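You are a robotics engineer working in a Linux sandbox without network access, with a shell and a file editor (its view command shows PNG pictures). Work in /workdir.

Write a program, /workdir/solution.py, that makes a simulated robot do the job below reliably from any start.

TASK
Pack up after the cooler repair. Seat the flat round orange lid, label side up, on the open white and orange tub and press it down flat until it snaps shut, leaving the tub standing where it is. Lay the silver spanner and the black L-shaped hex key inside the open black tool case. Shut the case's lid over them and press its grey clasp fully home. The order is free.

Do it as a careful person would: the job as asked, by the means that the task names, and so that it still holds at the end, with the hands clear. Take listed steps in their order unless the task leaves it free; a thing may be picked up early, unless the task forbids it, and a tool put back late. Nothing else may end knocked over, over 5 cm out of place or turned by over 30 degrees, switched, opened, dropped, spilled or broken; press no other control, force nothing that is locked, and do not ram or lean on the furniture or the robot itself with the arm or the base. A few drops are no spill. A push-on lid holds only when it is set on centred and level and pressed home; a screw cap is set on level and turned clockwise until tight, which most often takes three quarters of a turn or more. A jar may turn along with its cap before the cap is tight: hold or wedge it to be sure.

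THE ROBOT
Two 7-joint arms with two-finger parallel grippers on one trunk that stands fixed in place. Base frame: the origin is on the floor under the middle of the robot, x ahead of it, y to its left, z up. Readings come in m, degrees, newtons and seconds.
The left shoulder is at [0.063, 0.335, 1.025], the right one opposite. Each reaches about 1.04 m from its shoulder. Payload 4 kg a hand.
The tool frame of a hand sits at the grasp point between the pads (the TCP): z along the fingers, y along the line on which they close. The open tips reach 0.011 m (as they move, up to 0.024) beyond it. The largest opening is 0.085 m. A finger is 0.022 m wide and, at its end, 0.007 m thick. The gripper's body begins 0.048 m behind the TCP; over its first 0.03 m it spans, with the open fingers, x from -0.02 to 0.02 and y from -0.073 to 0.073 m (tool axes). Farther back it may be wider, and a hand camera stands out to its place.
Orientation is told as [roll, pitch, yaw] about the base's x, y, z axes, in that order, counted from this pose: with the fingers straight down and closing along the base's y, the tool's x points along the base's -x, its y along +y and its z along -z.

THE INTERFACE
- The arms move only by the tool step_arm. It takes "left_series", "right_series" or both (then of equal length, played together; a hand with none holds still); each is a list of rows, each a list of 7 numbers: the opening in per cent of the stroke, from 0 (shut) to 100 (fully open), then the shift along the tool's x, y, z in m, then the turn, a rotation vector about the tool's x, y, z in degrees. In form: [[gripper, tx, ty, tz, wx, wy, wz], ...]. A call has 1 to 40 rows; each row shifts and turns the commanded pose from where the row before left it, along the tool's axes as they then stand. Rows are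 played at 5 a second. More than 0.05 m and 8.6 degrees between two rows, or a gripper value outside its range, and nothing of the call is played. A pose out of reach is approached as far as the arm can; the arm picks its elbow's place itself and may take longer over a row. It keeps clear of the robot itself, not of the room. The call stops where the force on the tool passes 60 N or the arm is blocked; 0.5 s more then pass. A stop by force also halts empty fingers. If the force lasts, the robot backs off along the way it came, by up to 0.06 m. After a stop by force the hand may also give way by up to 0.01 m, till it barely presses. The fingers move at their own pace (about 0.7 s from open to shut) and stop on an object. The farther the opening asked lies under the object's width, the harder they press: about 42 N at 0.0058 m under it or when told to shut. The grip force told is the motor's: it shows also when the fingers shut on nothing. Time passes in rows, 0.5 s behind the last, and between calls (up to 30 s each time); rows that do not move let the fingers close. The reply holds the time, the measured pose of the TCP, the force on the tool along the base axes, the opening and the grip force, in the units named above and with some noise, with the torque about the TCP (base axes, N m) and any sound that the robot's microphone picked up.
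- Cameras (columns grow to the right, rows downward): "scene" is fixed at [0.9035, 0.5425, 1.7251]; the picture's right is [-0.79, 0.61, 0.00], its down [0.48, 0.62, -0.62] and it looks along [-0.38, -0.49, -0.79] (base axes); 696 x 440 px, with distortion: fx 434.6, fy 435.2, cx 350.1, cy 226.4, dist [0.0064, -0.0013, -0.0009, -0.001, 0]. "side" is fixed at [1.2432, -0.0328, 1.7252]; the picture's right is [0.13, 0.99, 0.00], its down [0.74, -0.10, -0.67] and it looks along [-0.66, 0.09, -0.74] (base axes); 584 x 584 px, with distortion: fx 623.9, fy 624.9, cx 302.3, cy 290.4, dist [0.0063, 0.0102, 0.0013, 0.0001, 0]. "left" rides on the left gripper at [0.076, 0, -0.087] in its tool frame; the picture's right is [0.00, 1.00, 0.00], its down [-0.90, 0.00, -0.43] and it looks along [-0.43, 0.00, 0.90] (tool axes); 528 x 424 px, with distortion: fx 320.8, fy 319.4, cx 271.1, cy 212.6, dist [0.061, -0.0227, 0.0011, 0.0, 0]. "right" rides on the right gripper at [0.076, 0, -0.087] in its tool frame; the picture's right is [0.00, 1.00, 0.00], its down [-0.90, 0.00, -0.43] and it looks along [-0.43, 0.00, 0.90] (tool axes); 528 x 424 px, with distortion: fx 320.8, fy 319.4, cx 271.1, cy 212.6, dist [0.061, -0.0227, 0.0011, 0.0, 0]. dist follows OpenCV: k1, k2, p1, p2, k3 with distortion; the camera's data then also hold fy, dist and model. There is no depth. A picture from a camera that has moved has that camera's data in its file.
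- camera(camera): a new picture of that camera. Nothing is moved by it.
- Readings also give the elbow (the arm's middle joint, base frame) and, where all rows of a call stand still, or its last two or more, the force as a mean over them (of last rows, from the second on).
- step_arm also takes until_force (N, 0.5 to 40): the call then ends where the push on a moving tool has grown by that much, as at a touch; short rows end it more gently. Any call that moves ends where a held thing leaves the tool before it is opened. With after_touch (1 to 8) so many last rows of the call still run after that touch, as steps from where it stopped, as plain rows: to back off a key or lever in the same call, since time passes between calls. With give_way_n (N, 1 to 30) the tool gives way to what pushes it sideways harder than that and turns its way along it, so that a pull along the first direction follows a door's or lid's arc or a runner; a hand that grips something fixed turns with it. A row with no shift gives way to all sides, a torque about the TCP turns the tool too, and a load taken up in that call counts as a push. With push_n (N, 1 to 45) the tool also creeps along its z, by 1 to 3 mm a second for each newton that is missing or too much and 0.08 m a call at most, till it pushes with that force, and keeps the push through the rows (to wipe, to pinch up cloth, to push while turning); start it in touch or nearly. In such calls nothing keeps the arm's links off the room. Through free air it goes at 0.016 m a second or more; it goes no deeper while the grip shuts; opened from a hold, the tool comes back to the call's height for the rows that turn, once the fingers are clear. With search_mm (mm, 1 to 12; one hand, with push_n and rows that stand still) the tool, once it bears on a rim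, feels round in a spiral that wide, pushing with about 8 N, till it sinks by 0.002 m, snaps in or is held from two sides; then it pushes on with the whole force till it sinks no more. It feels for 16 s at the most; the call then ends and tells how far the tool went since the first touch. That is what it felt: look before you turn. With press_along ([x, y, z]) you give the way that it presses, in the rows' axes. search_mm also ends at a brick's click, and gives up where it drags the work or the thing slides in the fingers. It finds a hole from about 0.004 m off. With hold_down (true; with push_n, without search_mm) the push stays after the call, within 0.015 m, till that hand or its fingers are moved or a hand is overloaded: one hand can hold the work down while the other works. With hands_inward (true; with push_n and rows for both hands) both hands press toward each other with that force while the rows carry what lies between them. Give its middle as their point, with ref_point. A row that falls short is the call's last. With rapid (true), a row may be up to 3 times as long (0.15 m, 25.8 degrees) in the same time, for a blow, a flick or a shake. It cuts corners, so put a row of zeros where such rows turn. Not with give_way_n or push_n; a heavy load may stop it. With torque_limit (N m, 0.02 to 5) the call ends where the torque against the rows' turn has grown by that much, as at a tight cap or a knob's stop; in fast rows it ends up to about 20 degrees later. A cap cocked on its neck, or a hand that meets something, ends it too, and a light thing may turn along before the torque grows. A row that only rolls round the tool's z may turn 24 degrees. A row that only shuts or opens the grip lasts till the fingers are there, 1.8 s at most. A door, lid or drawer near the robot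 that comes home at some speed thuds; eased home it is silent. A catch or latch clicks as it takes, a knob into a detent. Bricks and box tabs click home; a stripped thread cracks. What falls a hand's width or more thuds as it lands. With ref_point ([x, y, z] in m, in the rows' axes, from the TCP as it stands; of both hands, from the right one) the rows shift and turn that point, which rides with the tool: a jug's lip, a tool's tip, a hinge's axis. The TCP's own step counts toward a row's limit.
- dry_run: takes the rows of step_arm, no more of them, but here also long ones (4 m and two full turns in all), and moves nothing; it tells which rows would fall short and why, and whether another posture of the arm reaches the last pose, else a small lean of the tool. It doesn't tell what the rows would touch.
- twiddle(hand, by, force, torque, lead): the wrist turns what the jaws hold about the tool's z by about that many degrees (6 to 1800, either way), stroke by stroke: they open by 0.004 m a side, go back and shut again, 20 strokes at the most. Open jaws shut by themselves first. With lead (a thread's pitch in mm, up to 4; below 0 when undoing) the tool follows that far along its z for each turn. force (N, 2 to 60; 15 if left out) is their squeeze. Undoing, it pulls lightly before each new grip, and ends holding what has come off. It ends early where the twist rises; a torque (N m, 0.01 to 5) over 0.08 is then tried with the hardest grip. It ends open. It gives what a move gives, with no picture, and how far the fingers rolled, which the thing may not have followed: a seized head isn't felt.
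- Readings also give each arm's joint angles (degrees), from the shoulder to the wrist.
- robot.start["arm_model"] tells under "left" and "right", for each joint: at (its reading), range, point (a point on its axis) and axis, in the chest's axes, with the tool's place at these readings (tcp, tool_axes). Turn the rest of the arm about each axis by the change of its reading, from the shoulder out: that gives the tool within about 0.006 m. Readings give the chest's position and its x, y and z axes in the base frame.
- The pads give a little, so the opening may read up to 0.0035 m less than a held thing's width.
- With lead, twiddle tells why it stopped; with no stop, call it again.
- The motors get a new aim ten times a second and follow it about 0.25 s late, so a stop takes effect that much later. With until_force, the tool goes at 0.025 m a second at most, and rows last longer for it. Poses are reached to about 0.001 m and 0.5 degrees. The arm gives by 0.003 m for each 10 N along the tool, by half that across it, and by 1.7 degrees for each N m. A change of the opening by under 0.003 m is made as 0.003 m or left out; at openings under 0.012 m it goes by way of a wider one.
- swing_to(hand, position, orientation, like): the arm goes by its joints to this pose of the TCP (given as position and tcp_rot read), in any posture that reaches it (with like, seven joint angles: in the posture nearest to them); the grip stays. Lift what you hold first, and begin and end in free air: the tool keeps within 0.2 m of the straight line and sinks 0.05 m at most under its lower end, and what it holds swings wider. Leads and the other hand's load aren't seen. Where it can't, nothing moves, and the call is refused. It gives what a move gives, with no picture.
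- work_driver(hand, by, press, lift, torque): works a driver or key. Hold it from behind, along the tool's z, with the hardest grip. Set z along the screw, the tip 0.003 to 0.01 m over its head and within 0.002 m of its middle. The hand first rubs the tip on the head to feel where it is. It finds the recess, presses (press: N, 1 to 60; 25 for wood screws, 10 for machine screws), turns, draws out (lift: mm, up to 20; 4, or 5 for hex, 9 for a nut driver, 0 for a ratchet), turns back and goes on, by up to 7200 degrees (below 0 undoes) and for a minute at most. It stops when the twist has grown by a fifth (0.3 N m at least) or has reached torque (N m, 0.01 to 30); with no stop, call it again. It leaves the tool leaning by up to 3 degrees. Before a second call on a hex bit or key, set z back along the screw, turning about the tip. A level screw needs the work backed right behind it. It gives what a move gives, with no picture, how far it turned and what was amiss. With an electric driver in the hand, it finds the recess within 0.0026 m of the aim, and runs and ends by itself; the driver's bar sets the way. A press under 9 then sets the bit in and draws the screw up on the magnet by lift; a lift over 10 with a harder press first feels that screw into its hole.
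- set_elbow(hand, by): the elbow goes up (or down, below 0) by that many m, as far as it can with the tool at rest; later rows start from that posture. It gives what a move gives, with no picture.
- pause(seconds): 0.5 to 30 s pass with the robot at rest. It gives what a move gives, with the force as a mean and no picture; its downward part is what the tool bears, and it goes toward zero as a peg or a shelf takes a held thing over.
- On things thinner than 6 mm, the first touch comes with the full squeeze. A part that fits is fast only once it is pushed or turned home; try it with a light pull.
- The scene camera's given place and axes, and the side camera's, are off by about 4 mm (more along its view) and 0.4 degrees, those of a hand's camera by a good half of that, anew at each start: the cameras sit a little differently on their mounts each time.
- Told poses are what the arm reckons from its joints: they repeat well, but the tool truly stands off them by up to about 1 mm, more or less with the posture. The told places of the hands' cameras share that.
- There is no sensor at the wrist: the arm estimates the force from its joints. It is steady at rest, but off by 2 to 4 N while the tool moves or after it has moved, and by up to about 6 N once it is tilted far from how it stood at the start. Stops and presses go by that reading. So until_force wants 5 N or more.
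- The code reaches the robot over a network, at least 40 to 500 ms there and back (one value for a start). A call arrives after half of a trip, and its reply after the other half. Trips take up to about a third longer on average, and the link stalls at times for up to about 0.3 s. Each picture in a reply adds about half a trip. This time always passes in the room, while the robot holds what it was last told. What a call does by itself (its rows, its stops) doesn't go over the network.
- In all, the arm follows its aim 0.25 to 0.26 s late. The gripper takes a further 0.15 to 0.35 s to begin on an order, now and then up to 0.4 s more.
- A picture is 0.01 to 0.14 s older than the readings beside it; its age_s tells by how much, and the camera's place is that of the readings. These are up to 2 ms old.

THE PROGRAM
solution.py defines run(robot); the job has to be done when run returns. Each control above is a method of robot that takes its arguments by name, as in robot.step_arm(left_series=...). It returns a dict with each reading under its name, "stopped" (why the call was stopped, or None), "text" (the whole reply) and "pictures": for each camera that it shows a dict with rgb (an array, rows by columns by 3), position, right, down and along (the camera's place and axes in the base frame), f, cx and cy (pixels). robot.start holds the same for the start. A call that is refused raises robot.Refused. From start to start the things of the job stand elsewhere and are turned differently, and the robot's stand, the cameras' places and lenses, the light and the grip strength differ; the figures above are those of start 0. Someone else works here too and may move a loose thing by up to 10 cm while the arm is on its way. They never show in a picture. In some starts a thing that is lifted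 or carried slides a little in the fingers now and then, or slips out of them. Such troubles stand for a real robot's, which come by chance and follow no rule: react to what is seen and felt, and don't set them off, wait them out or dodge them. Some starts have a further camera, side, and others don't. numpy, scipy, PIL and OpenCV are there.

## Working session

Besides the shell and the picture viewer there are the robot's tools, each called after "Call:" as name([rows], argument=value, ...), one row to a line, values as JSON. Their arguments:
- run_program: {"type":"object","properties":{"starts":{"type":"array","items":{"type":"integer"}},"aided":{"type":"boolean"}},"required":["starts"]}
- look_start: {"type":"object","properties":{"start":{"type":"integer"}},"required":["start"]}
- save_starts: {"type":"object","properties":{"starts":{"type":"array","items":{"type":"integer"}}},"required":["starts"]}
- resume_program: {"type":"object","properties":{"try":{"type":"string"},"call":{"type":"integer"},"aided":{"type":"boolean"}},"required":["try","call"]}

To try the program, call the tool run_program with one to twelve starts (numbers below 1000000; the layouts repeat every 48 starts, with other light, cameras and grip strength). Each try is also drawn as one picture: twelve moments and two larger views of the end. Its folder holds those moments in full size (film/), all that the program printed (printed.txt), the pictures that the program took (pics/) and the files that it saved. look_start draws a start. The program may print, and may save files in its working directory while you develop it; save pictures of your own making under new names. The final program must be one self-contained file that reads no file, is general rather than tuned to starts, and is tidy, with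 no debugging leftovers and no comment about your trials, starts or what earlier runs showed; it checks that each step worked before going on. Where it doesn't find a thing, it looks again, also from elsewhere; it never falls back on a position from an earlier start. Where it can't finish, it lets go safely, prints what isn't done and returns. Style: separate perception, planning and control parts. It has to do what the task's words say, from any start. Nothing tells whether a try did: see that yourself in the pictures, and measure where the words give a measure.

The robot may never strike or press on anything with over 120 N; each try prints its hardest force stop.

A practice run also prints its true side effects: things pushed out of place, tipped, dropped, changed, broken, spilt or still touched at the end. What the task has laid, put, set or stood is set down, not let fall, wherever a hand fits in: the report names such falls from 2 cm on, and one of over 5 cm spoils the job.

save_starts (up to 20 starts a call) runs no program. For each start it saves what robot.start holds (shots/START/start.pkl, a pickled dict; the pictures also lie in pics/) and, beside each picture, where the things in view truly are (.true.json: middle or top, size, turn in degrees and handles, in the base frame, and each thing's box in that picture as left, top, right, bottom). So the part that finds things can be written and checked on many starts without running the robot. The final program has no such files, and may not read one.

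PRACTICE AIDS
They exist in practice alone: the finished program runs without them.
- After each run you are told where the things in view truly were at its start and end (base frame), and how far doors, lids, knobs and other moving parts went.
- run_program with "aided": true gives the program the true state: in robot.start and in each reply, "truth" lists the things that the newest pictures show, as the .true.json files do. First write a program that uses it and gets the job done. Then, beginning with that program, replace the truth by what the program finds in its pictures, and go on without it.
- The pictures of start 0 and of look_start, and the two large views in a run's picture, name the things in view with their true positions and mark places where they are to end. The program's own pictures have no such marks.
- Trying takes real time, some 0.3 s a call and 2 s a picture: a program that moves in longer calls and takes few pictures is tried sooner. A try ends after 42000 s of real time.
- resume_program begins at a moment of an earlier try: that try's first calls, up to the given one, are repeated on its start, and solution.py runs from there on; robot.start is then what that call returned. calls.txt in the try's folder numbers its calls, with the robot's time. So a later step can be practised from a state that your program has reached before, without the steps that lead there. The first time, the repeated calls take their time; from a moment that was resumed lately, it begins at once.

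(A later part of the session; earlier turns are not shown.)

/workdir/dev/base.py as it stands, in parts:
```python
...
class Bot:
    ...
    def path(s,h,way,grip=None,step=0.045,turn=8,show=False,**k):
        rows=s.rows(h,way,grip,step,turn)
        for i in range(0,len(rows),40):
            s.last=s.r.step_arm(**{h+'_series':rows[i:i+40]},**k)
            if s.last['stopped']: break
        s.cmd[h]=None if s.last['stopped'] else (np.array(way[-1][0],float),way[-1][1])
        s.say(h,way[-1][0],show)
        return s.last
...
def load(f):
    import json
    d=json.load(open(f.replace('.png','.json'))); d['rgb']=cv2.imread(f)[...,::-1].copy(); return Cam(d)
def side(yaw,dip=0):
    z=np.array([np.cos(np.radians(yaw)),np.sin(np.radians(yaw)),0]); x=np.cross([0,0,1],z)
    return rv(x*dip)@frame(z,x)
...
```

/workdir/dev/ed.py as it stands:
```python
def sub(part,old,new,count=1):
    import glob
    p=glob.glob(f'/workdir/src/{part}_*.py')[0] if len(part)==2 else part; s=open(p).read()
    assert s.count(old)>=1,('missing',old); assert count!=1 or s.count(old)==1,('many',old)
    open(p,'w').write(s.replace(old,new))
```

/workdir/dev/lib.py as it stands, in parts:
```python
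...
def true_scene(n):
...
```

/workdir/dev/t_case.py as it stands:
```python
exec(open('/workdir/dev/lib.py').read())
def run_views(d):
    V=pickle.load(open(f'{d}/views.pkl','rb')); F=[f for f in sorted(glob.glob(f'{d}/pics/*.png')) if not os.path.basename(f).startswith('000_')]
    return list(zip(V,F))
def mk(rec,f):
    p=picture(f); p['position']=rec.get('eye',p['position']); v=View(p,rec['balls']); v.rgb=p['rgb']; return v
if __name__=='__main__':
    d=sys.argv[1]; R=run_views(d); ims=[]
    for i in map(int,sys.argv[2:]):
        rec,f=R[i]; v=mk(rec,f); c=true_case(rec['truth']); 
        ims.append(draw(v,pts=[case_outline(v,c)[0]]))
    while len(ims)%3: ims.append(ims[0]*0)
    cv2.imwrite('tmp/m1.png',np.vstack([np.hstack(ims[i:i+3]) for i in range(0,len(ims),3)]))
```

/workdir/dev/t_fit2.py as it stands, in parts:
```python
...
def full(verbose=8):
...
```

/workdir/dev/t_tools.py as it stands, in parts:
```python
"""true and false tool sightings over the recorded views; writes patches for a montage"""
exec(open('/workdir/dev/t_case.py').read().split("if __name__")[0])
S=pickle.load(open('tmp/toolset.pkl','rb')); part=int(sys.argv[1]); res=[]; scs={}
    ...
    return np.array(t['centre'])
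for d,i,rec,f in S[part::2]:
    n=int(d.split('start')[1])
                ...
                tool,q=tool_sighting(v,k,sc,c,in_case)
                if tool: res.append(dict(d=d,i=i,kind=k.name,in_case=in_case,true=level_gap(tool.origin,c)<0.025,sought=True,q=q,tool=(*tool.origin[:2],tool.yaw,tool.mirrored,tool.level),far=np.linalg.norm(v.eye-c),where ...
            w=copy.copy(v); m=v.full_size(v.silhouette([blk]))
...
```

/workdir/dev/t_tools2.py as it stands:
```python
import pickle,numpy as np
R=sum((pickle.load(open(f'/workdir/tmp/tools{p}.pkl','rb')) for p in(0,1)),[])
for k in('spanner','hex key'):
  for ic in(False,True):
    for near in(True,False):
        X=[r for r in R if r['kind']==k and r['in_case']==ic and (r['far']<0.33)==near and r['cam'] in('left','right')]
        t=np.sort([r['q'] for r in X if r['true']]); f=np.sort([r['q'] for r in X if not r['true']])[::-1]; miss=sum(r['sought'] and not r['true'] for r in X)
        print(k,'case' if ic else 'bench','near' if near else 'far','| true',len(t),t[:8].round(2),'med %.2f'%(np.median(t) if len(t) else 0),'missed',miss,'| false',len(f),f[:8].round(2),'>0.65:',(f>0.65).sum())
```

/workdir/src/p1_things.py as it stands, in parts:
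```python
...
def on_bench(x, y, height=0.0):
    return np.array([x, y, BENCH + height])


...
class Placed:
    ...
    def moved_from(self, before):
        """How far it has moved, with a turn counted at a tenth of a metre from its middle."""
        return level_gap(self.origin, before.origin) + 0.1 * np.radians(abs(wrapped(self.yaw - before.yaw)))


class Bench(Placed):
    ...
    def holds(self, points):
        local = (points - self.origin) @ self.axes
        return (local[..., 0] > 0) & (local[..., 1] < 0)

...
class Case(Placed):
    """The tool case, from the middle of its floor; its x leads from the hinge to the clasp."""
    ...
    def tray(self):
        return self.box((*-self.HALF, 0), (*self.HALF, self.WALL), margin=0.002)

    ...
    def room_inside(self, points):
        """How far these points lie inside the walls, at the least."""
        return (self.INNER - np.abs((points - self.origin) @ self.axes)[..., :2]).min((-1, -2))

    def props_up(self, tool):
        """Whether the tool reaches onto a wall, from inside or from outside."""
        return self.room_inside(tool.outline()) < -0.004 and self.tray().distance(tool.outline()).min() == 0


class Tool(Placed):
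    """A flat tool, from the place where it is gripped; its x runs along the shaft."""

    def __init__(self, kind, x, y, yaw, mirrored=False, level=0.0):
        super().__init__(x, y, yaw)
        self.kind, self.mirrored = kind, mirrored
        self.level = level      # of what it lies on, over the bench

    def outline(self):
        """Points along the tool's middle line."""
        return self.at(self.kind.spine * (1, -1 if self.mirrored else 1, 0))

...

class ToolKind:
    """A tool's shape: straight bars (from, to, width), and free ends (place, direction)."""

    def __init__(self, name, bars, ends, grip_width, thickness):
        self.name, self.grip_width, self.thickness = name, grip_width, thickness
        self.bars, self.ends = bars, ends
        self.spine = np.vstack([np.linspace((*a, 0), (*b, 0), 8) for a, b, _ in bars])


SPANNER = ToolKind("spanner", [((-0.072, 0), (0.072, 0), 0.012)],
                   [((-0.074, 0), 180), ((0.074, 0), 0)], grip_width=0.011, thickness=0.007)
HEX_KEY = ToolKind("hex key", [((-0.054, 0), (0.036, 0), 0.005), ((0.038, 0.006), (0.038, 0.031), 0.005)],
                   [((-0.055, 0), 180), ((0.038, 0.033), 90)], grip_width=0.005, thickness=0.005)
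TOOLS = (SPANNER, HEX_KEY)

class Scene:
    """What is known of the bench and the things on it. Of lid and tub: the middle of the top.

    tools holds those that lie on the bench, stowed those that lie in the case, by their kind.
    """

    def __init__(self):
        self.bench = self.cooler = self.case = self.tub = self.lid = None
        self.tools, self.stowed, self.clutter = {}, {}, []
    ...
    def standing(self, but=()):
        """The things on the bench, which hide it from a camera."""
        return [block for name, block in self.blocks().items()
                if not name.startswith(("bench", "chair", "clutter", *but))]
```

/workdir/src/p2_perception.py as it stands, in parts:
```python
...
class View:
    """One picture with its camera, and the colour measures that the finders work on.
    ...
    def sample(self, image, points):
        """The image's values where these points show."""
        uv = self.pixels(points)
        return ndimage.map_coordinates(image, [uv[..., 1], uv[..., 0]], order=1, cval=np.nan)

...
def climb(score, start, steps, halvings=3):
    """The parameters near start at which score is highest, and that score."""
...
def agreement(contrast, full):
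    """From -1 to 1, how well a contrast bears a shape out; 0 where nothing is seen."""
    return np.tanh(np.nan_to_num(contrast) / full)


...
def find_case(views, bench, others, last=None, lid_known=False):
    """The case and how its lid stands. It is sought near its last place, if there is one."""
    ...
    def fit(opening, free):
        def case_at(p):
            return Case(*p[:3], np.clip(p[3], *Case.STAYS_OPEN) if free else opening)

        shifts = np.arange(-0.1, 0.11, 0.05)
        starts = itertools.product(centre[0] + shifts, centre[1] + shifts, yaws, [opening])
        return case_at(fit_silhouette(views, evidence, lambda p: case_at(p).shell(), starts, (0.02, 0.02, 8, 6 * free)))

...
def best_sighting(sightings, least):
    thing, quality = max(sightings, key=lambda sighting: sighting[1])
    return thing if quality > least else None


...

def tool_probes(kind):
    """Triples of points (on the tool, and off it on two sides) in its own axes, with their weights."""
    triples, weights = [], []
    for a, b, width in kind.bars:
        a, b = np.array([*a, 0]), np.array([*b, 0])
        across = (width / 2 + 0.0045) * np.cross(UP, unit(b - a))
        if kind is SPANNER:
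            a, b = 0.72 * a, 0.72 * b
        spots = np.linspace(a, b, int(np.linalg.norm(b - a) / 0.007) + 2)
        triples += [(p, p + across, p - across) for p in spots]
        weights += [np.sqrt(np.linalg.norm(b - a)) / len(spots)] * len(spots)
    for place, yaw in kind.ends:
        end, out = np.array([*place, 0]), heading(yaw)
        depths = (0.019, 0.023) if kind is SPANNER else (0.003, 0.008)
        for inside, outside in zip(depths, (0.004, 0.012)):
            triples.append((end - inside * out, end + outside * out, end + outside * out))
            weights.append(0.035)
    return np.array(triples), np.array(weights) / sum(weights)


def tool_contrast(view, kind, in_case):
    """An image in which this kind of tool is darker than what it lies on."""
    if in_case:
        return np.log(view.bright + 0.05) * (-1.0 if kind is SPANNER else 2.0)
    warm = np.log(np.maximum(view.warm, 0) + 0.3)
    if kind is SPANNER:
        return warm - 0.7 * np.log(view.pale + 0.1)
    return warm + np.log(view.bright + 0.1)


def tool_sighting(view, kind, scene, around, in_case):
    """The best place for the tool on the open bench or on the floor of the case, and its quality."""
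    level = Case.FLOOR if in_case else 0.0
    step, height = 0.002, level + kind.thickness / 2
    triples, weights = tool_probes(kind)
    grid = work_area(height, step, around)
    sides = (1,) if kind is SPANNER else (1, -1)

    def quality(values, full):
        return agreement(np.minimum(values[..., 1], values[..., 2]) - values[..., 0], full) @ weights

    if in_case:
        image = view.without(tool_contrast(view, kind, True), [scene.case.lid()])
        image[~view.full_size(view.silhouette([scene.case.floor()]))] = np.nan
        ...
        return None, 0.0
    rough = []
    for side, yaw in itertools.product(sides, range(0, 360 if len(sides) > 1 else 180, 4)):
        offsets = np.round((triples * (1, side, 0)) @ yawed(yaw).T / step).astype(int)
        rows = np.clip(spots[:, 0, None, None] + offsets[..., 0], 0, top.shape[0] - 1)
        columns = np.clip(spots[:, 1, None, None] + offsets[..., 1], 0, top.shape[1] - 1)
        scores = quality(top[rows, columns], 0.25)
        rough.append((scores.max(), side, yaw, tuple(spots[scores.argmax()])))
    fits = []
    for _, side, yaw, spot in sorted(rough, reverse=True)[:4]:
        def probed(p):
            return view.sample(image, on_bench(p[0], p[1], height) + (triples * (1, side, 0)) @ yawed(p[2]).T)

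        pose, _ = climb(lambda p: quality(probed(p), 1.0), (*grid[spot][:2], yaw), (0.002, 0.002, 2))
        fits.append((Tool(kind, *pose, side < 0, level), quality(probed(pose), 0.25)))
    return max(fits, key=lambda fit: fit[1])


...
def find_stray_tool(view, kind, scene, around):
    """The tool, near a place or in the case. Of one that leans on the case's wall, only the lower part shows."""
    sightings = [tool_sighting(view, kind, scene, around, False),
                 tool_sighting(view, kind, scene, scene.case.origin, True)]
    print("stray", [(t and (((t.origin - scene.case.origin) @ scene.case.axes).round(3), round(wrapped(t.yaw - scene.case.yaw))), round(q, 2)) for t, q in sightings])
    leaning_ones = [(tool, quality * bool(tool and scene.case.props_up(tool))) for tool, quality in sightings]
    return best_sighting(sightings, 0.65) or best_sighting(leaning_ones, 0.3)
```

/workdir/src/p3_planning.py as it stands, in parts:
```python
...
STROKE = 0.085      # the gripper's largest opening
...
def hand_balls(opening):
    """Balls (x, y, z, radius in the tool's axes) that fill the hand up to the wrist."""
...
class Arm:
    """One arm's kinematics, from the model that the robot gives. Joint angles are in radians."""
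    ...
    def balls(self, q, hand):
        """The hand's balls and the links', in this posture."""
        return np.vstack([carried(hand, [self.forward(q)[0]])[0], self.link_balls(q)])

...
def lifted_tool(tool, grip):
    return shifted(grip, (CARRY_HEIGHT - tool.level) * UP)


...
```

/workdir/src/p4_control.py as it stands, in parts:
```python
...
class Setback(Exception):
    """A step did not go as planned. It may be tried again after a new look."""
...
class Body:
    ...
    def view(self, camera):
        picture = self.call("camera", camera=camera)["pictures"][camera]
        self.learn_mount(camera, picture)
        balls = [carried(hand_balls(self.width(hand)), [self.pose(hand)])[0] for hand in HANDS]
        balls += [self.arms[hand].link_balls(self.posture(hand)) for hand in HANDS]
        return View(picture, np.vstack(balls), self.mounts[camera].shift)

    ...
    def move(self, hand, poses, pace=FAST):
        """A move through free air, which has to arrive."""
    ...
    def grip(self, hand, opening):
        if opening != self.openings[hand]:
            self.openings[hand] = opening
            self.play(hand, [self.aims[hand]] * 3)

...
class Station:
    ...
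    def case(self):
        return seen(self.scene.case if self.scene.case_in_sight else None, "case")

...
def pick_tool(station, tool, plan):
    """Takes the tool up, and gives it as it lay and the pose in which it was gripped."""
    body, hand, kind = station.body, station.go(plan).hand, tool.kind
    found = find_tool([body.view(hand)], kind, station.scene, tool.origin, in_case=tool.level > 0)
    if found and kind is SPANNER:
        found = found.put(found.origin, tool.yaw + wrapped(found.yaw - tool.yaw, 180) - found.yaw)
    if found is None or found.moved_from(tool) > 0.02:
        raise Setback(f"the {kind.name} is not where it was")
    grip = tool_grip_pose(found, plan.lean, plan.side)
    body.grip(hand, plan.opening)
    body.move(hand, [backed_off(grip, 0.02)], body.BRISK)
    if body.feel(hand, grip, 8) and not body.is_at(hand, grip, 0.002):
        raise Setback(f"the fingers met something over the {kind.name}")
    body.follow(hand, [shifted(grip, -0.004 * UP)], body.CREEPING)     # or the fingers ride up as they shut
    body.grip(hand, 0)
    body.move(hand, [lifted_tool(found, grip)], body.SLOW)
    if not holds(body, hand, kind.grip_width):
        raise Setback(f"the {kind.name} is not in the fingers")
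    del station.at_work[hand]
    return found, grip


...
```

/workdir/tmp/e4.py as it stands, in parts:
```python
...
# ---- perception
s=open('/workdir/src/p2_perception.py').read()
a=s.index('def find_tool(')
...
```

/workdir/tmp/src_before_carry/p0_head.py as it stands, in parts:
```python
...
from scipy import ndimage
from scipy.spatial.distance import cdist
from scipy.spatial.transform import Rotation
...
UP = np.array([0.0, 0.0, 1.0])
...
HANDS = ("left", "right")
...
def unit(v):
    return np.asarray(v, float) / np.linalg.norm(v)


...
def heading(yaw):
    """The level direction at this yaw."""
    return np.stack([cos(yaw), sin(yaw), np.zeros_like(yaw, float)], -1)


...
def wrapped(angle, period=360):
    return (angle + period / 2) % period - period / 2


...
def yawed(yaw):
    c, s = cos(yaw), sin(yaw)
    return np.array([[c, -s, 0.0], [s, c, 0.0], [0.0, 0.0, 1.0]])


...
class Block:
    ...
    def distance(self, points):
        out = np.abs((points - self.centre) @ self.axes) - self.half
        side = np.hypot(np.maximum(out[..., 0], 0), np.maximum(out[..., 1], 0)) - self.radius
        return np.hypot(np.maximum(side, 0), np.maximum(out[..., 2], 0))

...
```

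View /workdir/tmp/m1.png

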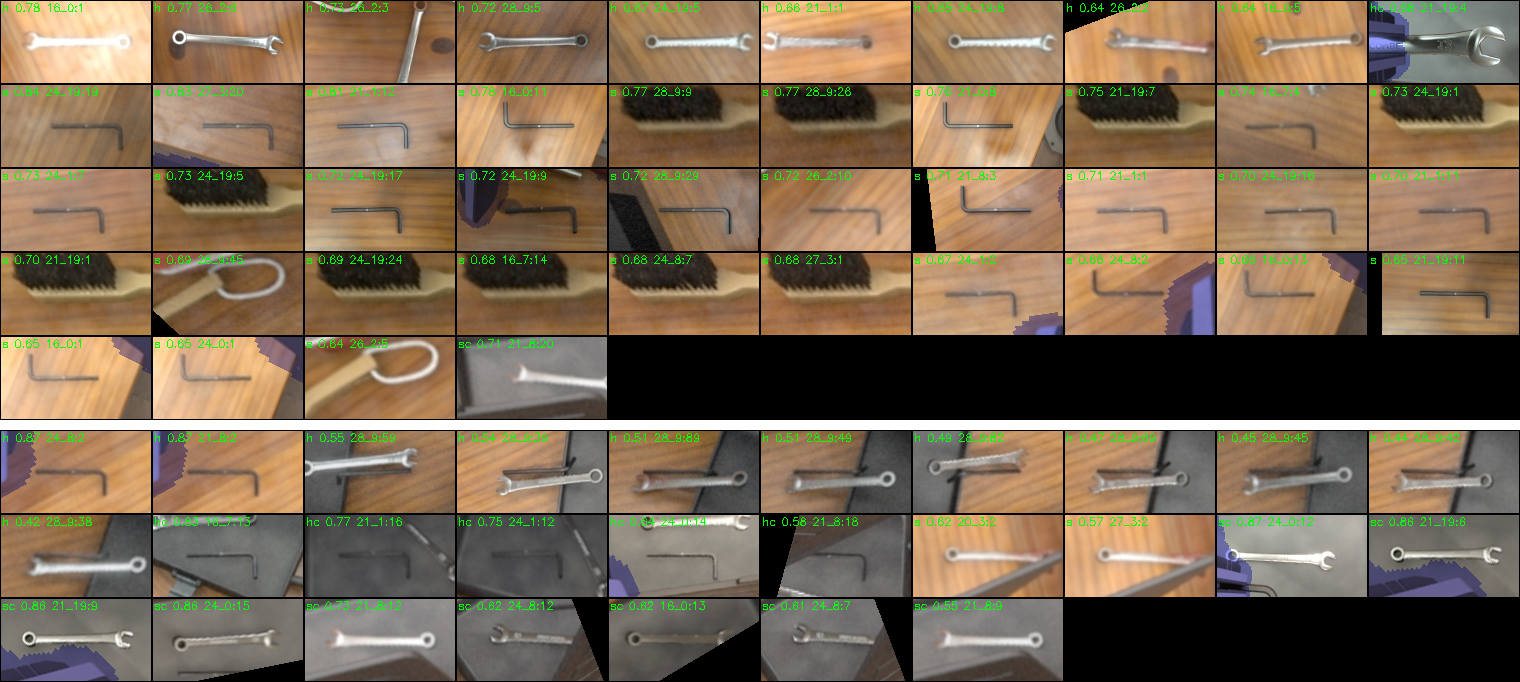

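```bash
cd /workdir && cat > tmp/e5.py <<'E'
import sys; sys.path.insert(0,'/workdir/dev')
from ed import sub
s=open('/workdir/src/p2_perception.py').read()
a=s.index('def tool_probes'); b=s.index('def tool_contrast')
s=s[:a]+'''def bar_probes(a, b, width):
    """Triples of points along a straight bar: one on it, and one off it on either side."""
    a, b = np.array([*a, 0]), np.array([*b, 0])
    across = (width / 2 + 0.0045) * np.cross(UP, unit(b - a))
    return [(p, p + across, p - across) for p in np.linspace(a, b, int(np.linalg.norm(b - a) / 0.007) + 2)]


def tool_probes(kind):
    """Triples of points (on the tool, and twice off it) in its own axes; and by parts, their weights."""
    parts = [bar_probes(*bar) for bar in kind.bars]
    for place, yaw in kind.ends:
        def at(out, aside=0.0):
            return (*place, 0) + out * heading(yaw) + aside * heading(yaw + 90)

        depths = (0.019, 0.023) if kind is SPANNER else (0.003, 0.008)
        parts.append([(at(-inside), at(outside), at(outside)) for inside, outside in zip(depths, (0.004, 0.012))])
        if kind is SPANNER:     # the cheeks of a ring or a jaw
            parts.append([(at(-0.011, 0.007 * side), at(-0.011, 0.02), at(-0.011, -0.02)) for side in (1, -1)])
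    weights = block_diag(*[np.full(len(part), len(part) ** -0.5) for part in parts])
    return np.vstack(parts), weights / weights.sum()


'''+s[b:]
open('/workdir/src/p2_perception.py','w').write(s)
sub('p0','from scipy.spatial.distance','from scipy.linalg import block_diag\nfrom scipy.spatial.distance')
sub('p2','''    triples, weights = tool_probes(kind)
''','''    triples, parts = tool_probes(kind)
''')
sub('p2','''    def quality(values, full):
        return agreement(np.minimum(values[..., 1], values[..., 2]) - values[..., 0], full) @ weights
''','''    def contrast(values):
        return np.minimum(values[..., 1], values[..., 2]) - values[..., 0]

    def quality(values, full):
        return agreement(contrast(values), full) @ parts.sum(0)

    def every_part_shows(values):
        """Whether each part that is in sight stands out; other things fail in some part."""
        in_sight = parts @ np.isfinite(contrast(values))
        DEBUG.append((parts @ agreement(contrast(values), 0.25)) / np.where(in_sight > 0, in_sight, np.nan))
        return True
''')
sub('p2','''        fits.append((Tool(kind, *pose, side < 0, level), quality(probed(pose), 0.25)))
''','''        fits.append((Tool(kind, *pose, side < 0, level), quality(probed(pose), 0.25) * every_part_shows(probed(pose))))
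        fits[-1][0].parts = DEBUG[-1]
''')
sub('p2','def bar_probes','DEBUG=[]\ndef bar_probes')
sub('p1','''[((-0.072, 0), (0.072, 0), 0.012)]''','''[((-0.05, 0), (-0.004, 0), 0.012), ((0.004, 0), (0.05, 0), 0.012)]''')
sub('p1','''[((-0.054, 0), (0.036, 0), 0.005), ((0.038, 0.006), (0.038, 0.031), 0.005)],
''','''[((-0.054, 0), (-0.012, 0), 0.005), ((-0.006, 0), (0.033, 0), 0.005),
                               ((0.038, 0.01), (0.038, 0.031), 0.005)],
''')
sub('p1','''        self.spine = np.vstack([np.linspace((*a, 0), (*b, 0), 8) for a, b, _ in bars])''','''        self.spine = np.vstack([np.linspace((*a, 0), (*b, 0), 5) for a, b, _ in bars]
                               + [(*place, 0) - 0.002 * heading(yaw) for place, yaw in ends])''')
sub('/workdir/dev/t_tools.py','q=q,','q=q,parts=tool.parts,',2)
E
python3 tmp/e5.py; cat >> dev/t_tools2.py <<'E'
for k in('spanner','hex key'):
  for ic in(False,True):
        X=[r for r in R if r['kind']==k and r['in_case']==ic and r['cam'] in('left','right') and r['q']>0.55]
        t=np.sort([np.nanmin(r['parts']) for r in X if r['true']]); f=np.sort([np.nanmin(r['parts']) for r in X if not r['true']])[::-1]
        print(k,ic,'min part: true',len(t),t[:12].round(2),'false',len(f),f[:12].round(2))
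E
time (python3 dev/t_tools.py 0 2>&1 | tail -3 & python3 dev/t_tools.py 1 2>&1 | tail -3; wait); python3 dev/t_tools2.py
```

```text
spanner bench near | true 20 [0.81 0.81 0.85 0.86 0.95 0.98 1.   1.  ] med 1.00 missed 0 | false 96 [0.7  0.62 0.6  0.58 0.57 0.57 0.56 0.56] >0.65: 1
spanner bench far | true 37 [0.5  0.56 0.74 0.74 0.79 0.81 0.82 0.84] med 0.98 missed 0 | false 177 [0.66 0.62 0.62 0.62 0.62 0.59 0.59 0.57] >0.65: 1
spanner case near | true 30 [0.68 0.71 0.74 0.75 0.76 0.76 0.81 0.83] med 0.91 missed 0 | false 53 [0.29 0.27 0.27 0.26 0.25 0.24 0.24 0.24] >0.65: 0
spanner case far | true 43 [0.42 0.49 0.59 0.69 0.69 0.69 0.71 0.73] med 0.80 missed 15 | false 152 [0.45 0.44 0.4  0.39 0.38 0.38 0.38 0.37] >0.65: 0
hex key bench near | true 32 [0.93 1.   1.   1.   1.   1.   1.   1.  ] med 1.00 missed 0 | false 91 [0.81 0.79 0.77 0.77 0.77 0.76 0.75 0.75] >0.65: 20
hex key bench far | true 70 [0.49 0.51 0.51 0.51 0.52 0.53 0.54 0.58] med 0.99 missed 1 | false 183 [0.81 0.81 0.81 0.71 0.71 0.71 0.7  0.7 ] >0.65: 18
hex key case near | true 12 [0.93 0.93 0.94 0.96 0.96 0.96 0.96 0.96] med 0.96 missed 0 | false 56 [0.64 0.63 0.63 0.6  0.59 0.58 0.58 0.58] >0.65: 0
hex key case far | true 13 [0.56 0.7  0.76 0.77 0.9  0.94 0.94 0.96] med 0.94 missed 5 | false 174 [0.6  0.6  0.59 0.59 0.57 0.57 0.56 0.56] >0.65: 0
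spanner False min part: true 56 [0.39 0.55 0.64 0.65 0.71 0.71 0.74 0.77 0.77 0.78 0.79 0.79] false 25 [0.51 0.5  0.36 0.34 0.31 0.28 0.27 0.25 0.18 0.17 0.12 0.09]
spanner True min part: true 71 [-0.64 -0.6  -0.53 -0.53 -0.5  -0.47 -0.46 -0.33 -0.24 -0.14 -0.13 -0.12] false 0 []
hex key False min part: true 95 [0.38 0.65 0.87 0.89 0.89 0.92 0.93 0.93 0.94 0.95 0.96 0.96] false 123 [0.84 0.76 0.68 0.61 0.61 0.51 0.47 0.45 0.38 0.37 0.36 0.36]
hex key True min part: true 25 [-0.09  0.41  0.5   0.72  0.74  0.77  0.79  0.83  0.84  0.86  0.88  0.88] false 23 [0.75 0.73 0.42 0.37 0.25 0.21 0.16 0.15 0.12 0.1  0.09 0.06]
real	1m42.496s
user	2m46.007s
sys	0m2.275s
```

```bash
cd /workdir && cat > tmp/e6.py <<'E'
import sys; sys.path.insert(0,'/workdir/dev')
from ed import sub
import re
# undo e5
old=open('/workdir/tmp/src_before_carry/p2_perception.py').read(); s=open('/workdir/src/p2_perception.py').read()
s=s[:s.index('DEBUG=[]')]+old[old.index('def tool_probes'):old.index('def tool_contrast')]+s[s.index('def tool_contrast'):]
s=s.replace('triples, parts = tool_probes','triples, weights = tool_probes')
s=s[:s.index('    def contrast(values)')]+'''    def quality(values, full):
        return agreement(np.minimum(values[..., 1], values[..., 2]) - values[..., 0], full) @ weights

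'''+s[s.index('    if in_case:\n        image = view.without'):]
s=s.replace(' * every_part_shows(probed(pose))','').replace('        fits[-1][0].parts = DEBUG[-1]\n','')
open('/workdir/src/p2_perception.py','w').write(s)
sub('p0','from scipy.linalg import block_diag\n','')
old=open('/workdir/tmp/src_before_carry/p1_things.py').read(); s=open('/workdir/src/p1_things.py').read()
s=s[:s.index('class ToolKind')]+old[old.index('class ToolKind'):old.index('class Scene')]+s[s.index('class Scene'):]
open('/workdir/src/p1_things.py','w').write(s)
sub('/workdir/dev/t_tools.py','parts=tool.parts,','parts=feats(v,tool),',2)
sub('/workdir/dev/t_tools.py','for d,i,rec,f in S','''def feats(v,tool):
    tr,_=tool_probes(tool.kind); tr=tr[:-4]; P=tool.at((tr*(1,-1 if tool.mirrored else 1,0)).reshape(-1,3)).reshape(-1,3,3)+UP*(tool.level+tool.kind.thickness/2)
    def ratio(im): x=np.log(v.sample(im,P)+0.03); return np.nanmedian(x[:,0]-x[:,1:].mean(1))
    t=v.sample(v.tint,P)
    return dict(pale=ratio(v.pale),bright=ratio(v.bright),tint=np.nanmedian(t[:,0]),tint_r=np.nanmedian(t[:,0]/t[:,1:].min(1)),side=np.nanmedian(t[:,1:].min(1)))
for d,i,rec,f in S''')
s=open('/workdir/dev/t_tools2.py').read(); s=s[:s.index("        X=[r for r in R if r['kind']==k and r['in_case']==ic and r['cam']")]+'''        X=[r for r in R if r['kind']==k and r['in_case']==ic and r['cam'] in('left','right') and r['q']>0.5]
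        for name in X[0]['parts']:
            print(k,ic,name,*[(lab,np.nanpercentile([r['parts'][name] for r in X if r['true']==t],[0,3,10,50,90,97,100]).round(2)) for lab,t in(('true',True),('false',False))])
'''
open('/workdir/dev/t_tools2.py','w').write(s)
E
python3 tmp/e6.py; (python3 dev/t_tools.py 0 >/dev/null 2>&1 & python3 dev/t_tools.py 1 >/dev/null 2>&1 ; wait); python3 dev/t_tools2.py | tail -20 | sed 's/array//g; s/  */ /g'; python3 - <<'E'
import pickle,numpy as np,cv2
R=sum((pickle.load(open(f'/workdir/tmp/tools{p}.pkl','rb')) for p in(0,1)),[]); ims=[]
for k in('spanner','hex key'):
  for (a,b) in (('pale','tint_r'),('pale','bright')):
    im=np.full((400,400,3),255,np.uint8); cv2.putText(im,f'{k} x={a} y={b}',(5,15),0,0.5,(0,0,0)); cv2.line(im,(150,0),(150,400),(200,200,200)); cv2.line(im,(0,250),(400,250),(200,200,200)); cv2.line(im,(0,100),(400,100),(230,230,230)); cv2.line(im,(300,0),(300,400),(230,230,230))
    for r in R:
        if r['kind']==k and not r['in_case'] and r['q']>0.5 and r['cam'] in('left','right') and np.isfinite(r['parts'][a]+r['parts'][b]): cv2.circle(im,(int(150+150*r['parts'][a]),int(250-150*r['parts'][b])),3 if r['q']>0.65 else 1,(0,160,0) if r['true'] else (0,0,255),-1)
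    ims.append(im)
cv2.imwrite('/workdir/tmp/m1.png',np.hstack(ims))
E
```

```text
spanner False pale ('true', ([0.47, 0.5 , 0.66, 0.93, 1.11, 1.3 , 1.38])) ('false', ([-0.34, -0.21, -0.14, 0.07, 1.27, 1.38, 1.61]))
spanner False bright ('true', ([-0.18, -0.06, 0.01, 0.26, 0.5 , 0.65, 0.66])) ('false', ([-1.14, -0.72, -0.6 , -0.33, 0.92, 1. , 1.02]))
spanner False tint ('true', ([-0.1 , -0.09, -0.06, 0.04, 0.19, 0.24, 0.25])) ('false', ([-0.17, -0.06, 0.04, 0.45, 0.71, 0.8 , 0.96]))
spanner False tint_r ('true', ([-0.17, -0.17, -0.1 , 0.06, 0.25, 0.29, 0.33])) ('false', ([-0.4 , -0.09, 0.04, 0.62, 0.85, 0.89, 0.91]))
spanner False side ('true', ([0.42, 0.48, 0.53, 0.75, 0.91, 0.92, 0.96])) ('false', ([0.12, 0.43, 0.62, 0.8 , 0.94, 1.01, 1.13]))
spanner True pale ('true', ([0.16, 0.43, 0.55, 0.77, 0.94, 1. , 1.23])) ('false', ([0.47, 0.47, 0.47, 0.48, 0.53, 0.56, 0.58]))
spanner True bright ('true', ([0.33, 0.44, 0.57, 0.76, 0.92, 0.97, 1.27])) ('false', ([0.38, 0.38, 0.38, 0.39, 0.48, 0.5 , 0.5 ]))
spanner True tint ('true', ([-0.11, -0.1 , -0.03, 0.05, 0.12, 0.14, 0.26])) ('false', ([0.02, 0.02, 0.02, 0.02, 0.1 , 0.11, 0.12]))
spanner True tint_r ('true', ([-4.42, -1.85, -0.68, 0.67, 1.91, 2.95, 4.56])) ('false', ([0.72, 0.75, 0.82, 1.23, 1.5 , 1.62, 1.67]))
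spanner True side ('true', ([-0.12, -0.09, -0.08, 0.05, 0.11, 0.13, 0.18])) ('false', ([0.01, 0.01, 0.01, 0.01, 0.1 , 0.14, 0.15]))
hex key False pale ('true', ([-0.72, -0.56, -0.42, -0.22, 0.06, 0.13, 0.14])) ('false', ([-0.39, -0.36, -0.33, -0.05, 0.61, 0.78, 0.93]))
hex key False bright ('true', ([-1.13, -0.96, -0.81, -0.53, -0.4 , -0.37, -0.3 ])) ('false', ([-0.25, -0.24, -0.22, -0.16, 0.09, 0.31, 0.47]))
hex key False tint ('true', ([-0.09, -0.05, 0.04, 0.38, 0.76, 0.79, 0.84])) ('false', ([-0.05, -0.02, 0.04, 0.87, 1.05, 1.08, 1.15]))
hex key False tint_r ('true', ([-0.27, -0.08, 0.04, 0.59, 0.91, 0.95, 0.97])) ('false', ([-0.13, -0.06, 0.12, 0.97, 1.37, 1.41, 1.45]))
hex key False side ('true', ([0.23, 0.35, 0.57, 0.69, 0.87, 0.97, 1.08])) ('false', ([-0.08, 0.24, 0.38, 0.76, 0.94, 1.07, 1.18]))
hex key True pale ('true', ([-0.62, -0.6 , -0.58, -0.43, -0.31, -0.14, -0.12])) ('false', ([-0.67, -0.61, -0.55, -0.41, -0.25, -0.13, -0.12]))
hex key True bright ('true', ([-0.63, -0.61, -0.58, -0.42, -0.3 , -0.14, -0.12])) ('false', ([-0.59, -0.58, -0.53, -0.39, -0.25, -0.13, -0.13]))
hex key True tint ('true', ([-0.15, -0.15, -0.12, -0. , 0.14, 0.17, 0.22])) ('false', ([-0.04, -0.03, -0.01, 0.09, 0.15, 0.16, 0.16]))
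hex key True tint_r ('true', ([-1.23, -0.69, 0.1 , 1.13, 1.57, 1.63, 1.64])) ('false', ([-0.86, -0.55, -0.03, 1.16, 1.6 , 1.9 , 2.14]))
hex key True side ('true', ([-0.14, -0.14, -0.11, -0. , 0.1 , 0.13, 0.16])) ('false', ([-0.1 , -0.07, -0.03, 0.02, 0.12, 0.13, 0.14]))
```

View /workdir/tmp/m1.png

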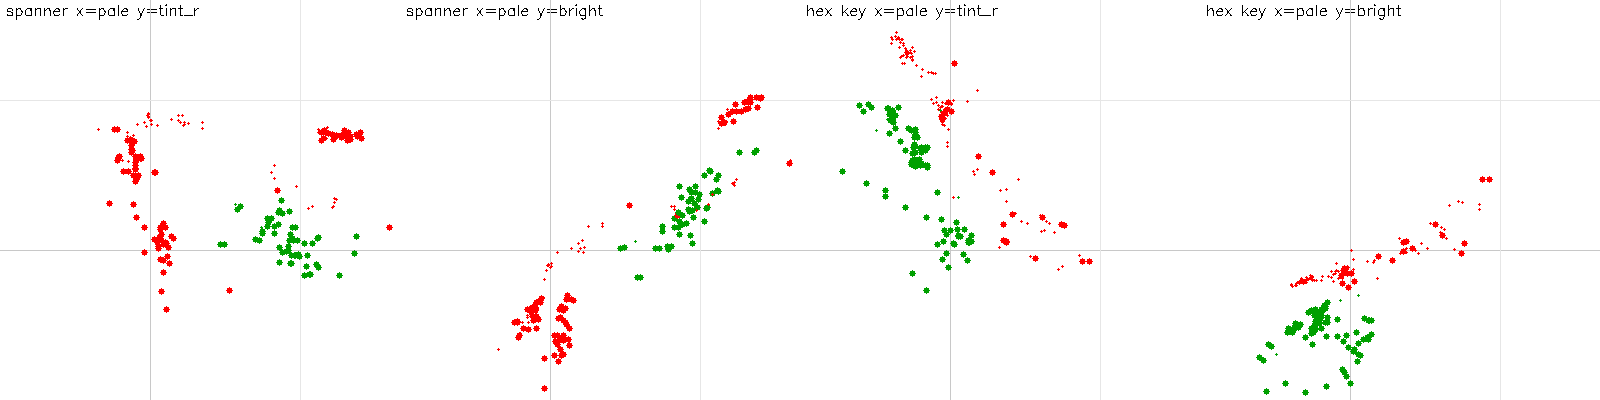

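```bash
cd /workdir && cat > tmp/e7.py <<'E'
import sys; sys.path.insert(0,'/workdir/dev')
from ed import sub
sub('p2','''def tool_sighting(''','''def has_tool_colour(view, kind, points):
    """Whether a bar on the wood is silver, or black, as this kind of tool is; points are its probes."""
    def ratio(image):
        values = view.sample(image, points) + 0.03
        ratios = values[:, 0] / np.maximum(values[:, 1:].mean(1), 0.01)
        return np.nanmedian(ratios) if np.isfinite(ratios).any() else np.nan

    if kind is SPANNER:
        return ratio(view.pale) > 1.3 and ratio(view.tint) < 0.58
    return ratio(view.pale) < 1.35 and ratio(view.bright) < 0.8


def tool_sighting(''')
s=open('/workdir/src/p2_perception.py').read()
a=s.index('    fits = []\n    for _, side, yaw, spot')
s=s[:a]+'''    fits = [(None, 0.0)]
    for _, side, yaw, spot in sorted(rough, reverse=True)[:4]:
        def probes(p):
            return on_bench(p[0], p[1], height) + (triples * (1, side, 0)) @ yawed(p[2]).T

        pose, _ = climb(lambda p: quality(view.sample(image, probes(p)), 1.0), (*grid[spot][:2], yaw), (0.002, 0.002, 2))
        if in_case or has_tool_colour(view, kind, probes(pose)):
            values = view.sample(image, probes(pose))
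            tool = Tool(kind, *pose, side < 0, level, in_sight=np.isfinite(values).all(1) @ weights)
            fits.append((tool, quality(values, 0.25)))
    return max(fits, key=lambda fit: fit[1])


def find_tool(views, kind, scene, around=None, in_case=False):
    """The tool, where most of it is in sight."""
    return best_sighting([tool_sighting(view, kind, scene, around, in_case) for view in views], 0.7)


def find_stray_tool(view, kind, scene, around):
    """The tool, near a place or in the case. Of one that leans on the case's wall, only the lower part shows."""
    sightings = [tool_sighting(view, kind, scene, around, False),
                 tool_sighting(view, kind, scene, scene.case.origin, True)]
    print("stray", [(t and (((t.origin - scene.case.origin) @ scene.case.axes).round(3), round(wrapped(t.yaw - scene.case.yaw)), round(t.in_sight, 2)), round(q, 2)) for t, q in sightings])
    cut_off = [(tool, quality) for tool, quality in sightings
               if tool and quality > 0.75 * tool.in_sight and scene.case.has_at_wall(tool)]
    return best_sighting(sightings, 0.7) or best_sighting(cut_off + [(None, 0.0)], 0.3)
'''
open('/workdir/src/p2_perception.py','w').write(s)
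sub('p1','''mirrored=False, level=0.0):''','''mirrored=False, level=0.0, in_sight=1.0):''')
sub('p1','''        self.level = level      # of what it lies on, over the bench
''','''        self.level = level          # of what it lies on, over the bench
        self.in_sight = in_sight    # the share of it that was
''')
sub('p1','''    def props_up(self, tool):
        """Whether the tool reaches onto a wall, from inside or from outside."""
        return self.room_inside(tool.outline()) < -0.004 and self.tray().distance(tool.outline()).min() == 0
''','''    def has_at_wall(self, tool):
        """Whether the tool touches a wall or lies across one, from inside or from outside."""
        return self.room_inside(tool.outline()) < 0.003 and self.tray().distance(tool.outline()).min() < 0.004
''')
sub('p4','props_up','has_at_wall',0)
sub('p4','''    body.grip(hand, 0)
    body.move(hand, [lifted_tool(found, grip)], body.SLOW)
    if not holds(body, hand, kind.grip_width):
        raise Setback(f"the {kind.name} is not in the fingers")
''','''    body.grip(hand, 0)
    if holds(body, hand, kind.grip_width):
        body.move(hand, [lifted_tool(found, grip)], body.SLOW)
    if not holds(body, hand, kind.grip_width):
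        raise Setback(f"the {kind.name} is not in the fingers")
''')
sub('/workdir/dev/t_tools.py',"if tool: res.append(dict(d=d,i=i,kind=k.name,in_case=in_case,true=level","if not tool: print('none',d,i,k.name)\n                if tool: res.append(dict(d=d,i=i,kind=k.name,in_case=in_case,true=level")
E
python3 tmp/e7.py; (python3 dev/t_tools.py 0 2>&1 | grep none & python3 dev/t_tools.py 1 2>&1 | grep none; wait) | tr '\n' ';'; echo; python3 dev/t_tools2.py | head -8
cat > dev/t_fixed.py <<'E'
exec(open('/workdir/dev/lib.py').read())
rng=np.random.default_rng(0)
for n in range(int(sys.argv[1]),36,2):
    st,sc=true_scene(n); arms={h:Arm(st,h) for h in HANDS}; balls=np.vstack([arms[h].balls(np.radians(st[h+'_joint angles']),hand_balls(STROKE)) for h in HANDS])
    v=View(st['pictures']['scene'],balls); o=f"{n} eye {v.eye.round(1)}"; t0=time.time()
    for far in(0,0.04,0.09):
        last=Case(*(sc.case.origin+far*heading(rng.uniform(0,360)))[:2],sc.case.yaw,sc.case.opening)
        c=find_case([v],sc.bench,sc.standing(but=('case','clasp')),last,True); o+=' '+('None' if c is None else '%.0f'%(1000*c.moved_from(sc.case)))
    print(o,'%.1fs'%((time.time()-t0)/3),end=' | ')
E
python3 dev/t_fixed.py 0 > tmp/c1.txt & python3 dev/t_fixed.py 1; wait; cat tmp/c1.txt
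```

```text
none runs/027_start3 10 spanner;none runs/027_start3 14 hex key;none runs/027_start3 26 spanner;none runs/027_start3 39 spanner;none runs/028_start9 48 hex key;none runs/027_start3 7 spanner;none runs/027_start3 13 spanner;none runs/027_start3 23 hex key;
spanner bench near | true 20 [0.96 0.98 1.   1.   1.   1.   1.   1.  ] med 1.00 missed 0 | false 2 [0.67 0.63] >0.65: 1
spanner bench far | true 37 [0.57 0.62 0.89 0.89 0.97 0.97 0.97 0.98] med 1.00 missed 0 | false 69 [0.84 0.69 0.66 0.65 0.65 0.64 0.64 0.64] >0.65: 3
spanner case near | true 30 [0.87 0.88 0.88 0.94 0.94 0.96 0.96 0.97] med 0.98 missed 0 | false 52 [0.38 0.37 0.34 0.31 0.3  0.29 0.27 0.26] >0.65: 0
spanner case far | true 43 [0.55 0.61 0.62 0.62 0.73 0.86 0.86 0.86] med 0.98 missed 15 | false 149 [0.71 0.59 0.53 0.53 0.52 0.51 0.51 0.49] >0.65: 1
hex key bench near | true 32 [0.94 0.95 0.96 0.96 0.97 0.97 0.98 0.98] med 0.99 missed 0 | false 5 [0.77 0.73 0.68 0.55 0.36] >0.65: 3
hex key bench far | true 71 [0.42 0.44 0.44 0.45 0.47 0.49 0.49 0.51] med 0.93 missed 0 | false 15 [0.58 0.55 0.54 0.53 0.53 0.52 0.52 0.52] >0.65: 0
hex key case near | true 12 [0.91 0.91 0.91 0.92 0.93 0.93 0.96 0.98] med 0.94 missed 0 | false 55 [0.68 0.64 0.61 0.6  0.55 0.54 0.53 0.52] >0.65: 1
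hex key case far | true 13 [0.58 0.64 0.75 0.77 0.83 0.89 0.91 0.92] med 0.91 missed 5 | false 173 [0.63 0.58 0.56 0.55 0.51 0.51 0.51 0.5 ] >0.65: 0
1 eye [1.5 0.3 2.2] 14 14 23 0.4s | 3 eye [ 0.9 -0.4  1.7] 7 10 10 0.4s | 5 eye [ 1.  -0.5  1.8] 3 5 4 0.4s | 7 eye [ 0.8 -0.6  1.6] 10 7 7 0.4s | 9 eye [ 0.7 -0.6  1.8] 10 10 13 0.4s | 11 eye [0.8 0.9 1.9] 8 18 12 0.5s | 13 eye [0.7 0.8 1.6] 13 15 15 0.4s | 15 eye [0.9 0.6 1.9] 8 9 9 0.4s | 17 eye [ 1.3 -0.5  2. ] 3 3 3 0.5s | 19 eye [0.7 0.9 1.6] 23 32 33 0.5s | 21 eye [ 1.  -0.5  1.8] None None 240 0.5s | 23 eye [ 1.1 -0.6  2.1] 13 16 16 0.5s | 25 eye [1.  0.3 2. ] 12 12 12 0.4s | 27 eye [1.  0.4 1.9] None None None 0.5s | 29 eye [0.5 0.6 1.9] 14 15 15 0.5s | 31 eye [ 1.  -0.4  1.9] 11 11 11 0.5s | 33 eye [ 1.2 -0.9  1.9] 9 9 9 0.4s | 35 eye [ 0.9 -0.5  1.9] 6 12 12 0.4s | 0 eye [0.9 0.5 1.7] 15 16 16 0.4s | 2 eye [ 1.  -0.8  1.6] 12 13 12 0.4s | 4 eye [ 1.1 -0.5  1.8] 11 18 18 0.4s | 6 eye [ 1.  -0.4  1.8] 13 13 15 0.5s | 8 eye [0.3 0.8 1.7] 8 10 10 0.4s | 10 eye [0.4 0.5 1.8] 11 10 11 0.4s | 12 eye [ 1.1 -0.3  1.8] 13 12 13 0.5s | 14 eye [0.9 0.4 1.7] 6 5 6 0.4s | 16 eye [ 0.8 -0.7  1.8] 15 19 19 0.4s | 18 eye [ 0.8 -1.   1.7] 23 29 29 0.5s | 20 eye [ 1.  -0.8  2.1] 2 2 3 0.5s | 22 eye [ 0.6 -0.7  1.9] 4 19 12 0.5s | 24 eye [ 0.9 -0.6  1.7] None None None 0.5s | 26 eye [ 1.3 -0.2  1.9] 4 4 4 0.5s | 28 eye [ 1.  -0.5  1.9] 5 6 4 0.4s | 30 eye [ 0.7 -0.5  1.9] 9 10 10 0.5s | 32 eye [0.4 0.8 1.5] 11 12 12 0.5s | 34 eye [ 1.  -0.8  1.7] 9 10 10 0.4s | 
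```

```bash
cd /workdir && cat mk.sh && wc -l src/*.py && ls dev tmp | head -100 && ls | head -80
```

```text
#!/bin/bash
cd /workdir; cat src/p*.py "$@" > solution.py; python3 -m pyflakes solution.py 2>/dev/null | head; python3 -c "import ast;ast.parse(open('solution.py').read())"
   132 src/p0_head.py
   215 src/p1_things.py
   518 src/p2_perception.py
   825 src/p3_planning.py
   715 src/p4_control.py
    47 src/p5_job.py
  2452 total
dev:
base.py
diag.py
e1.py
e2.py
e3.py
e4.py
e5.py
e6.py
e7.py
e8.py
ed.py
j1.py
j2.py
j3.py
j4.py
lay.py
lib.py
mk_toolset.py
sum.py
t_cal.py
t_carry.py
t_case.py
t_cool.py
t_crop.py
t_feat.py
t_fit.py
t_fit2.py
t_fixed.py
t_flap.py
t_fp.py
t_hand.py
t_lay.py
t_lid.py
t_mount.py
t_mount2.py
t_mount3.py
t_over.py
t_plan.py
t_px.py
t_round.py
t_show.py
t_survey.py
t_tools.py
t_tools2.py
t_tools3.py
t_tri.py
t_why.py
trace.py
x_drop.py

tmp:
c0scene.png
c1.txt
c11scene.png
c14scene.png
c18scene.png
c2.txt
c32scene.png
c8scene.png
d1.py
d2.py
e1.py
e2.py
e3.py
e4.py
e5.py
e6.py
e7.py
m1.png
m2.png
m3.png
src_before_carry
t.py
t_old.py
tools0.pkl
tools1.pkl
toolset.pkl
dev
last.sh
mk.sh
mont.py
pics
runs
shots
solution.py
src
start0
summ.py
tmp
```

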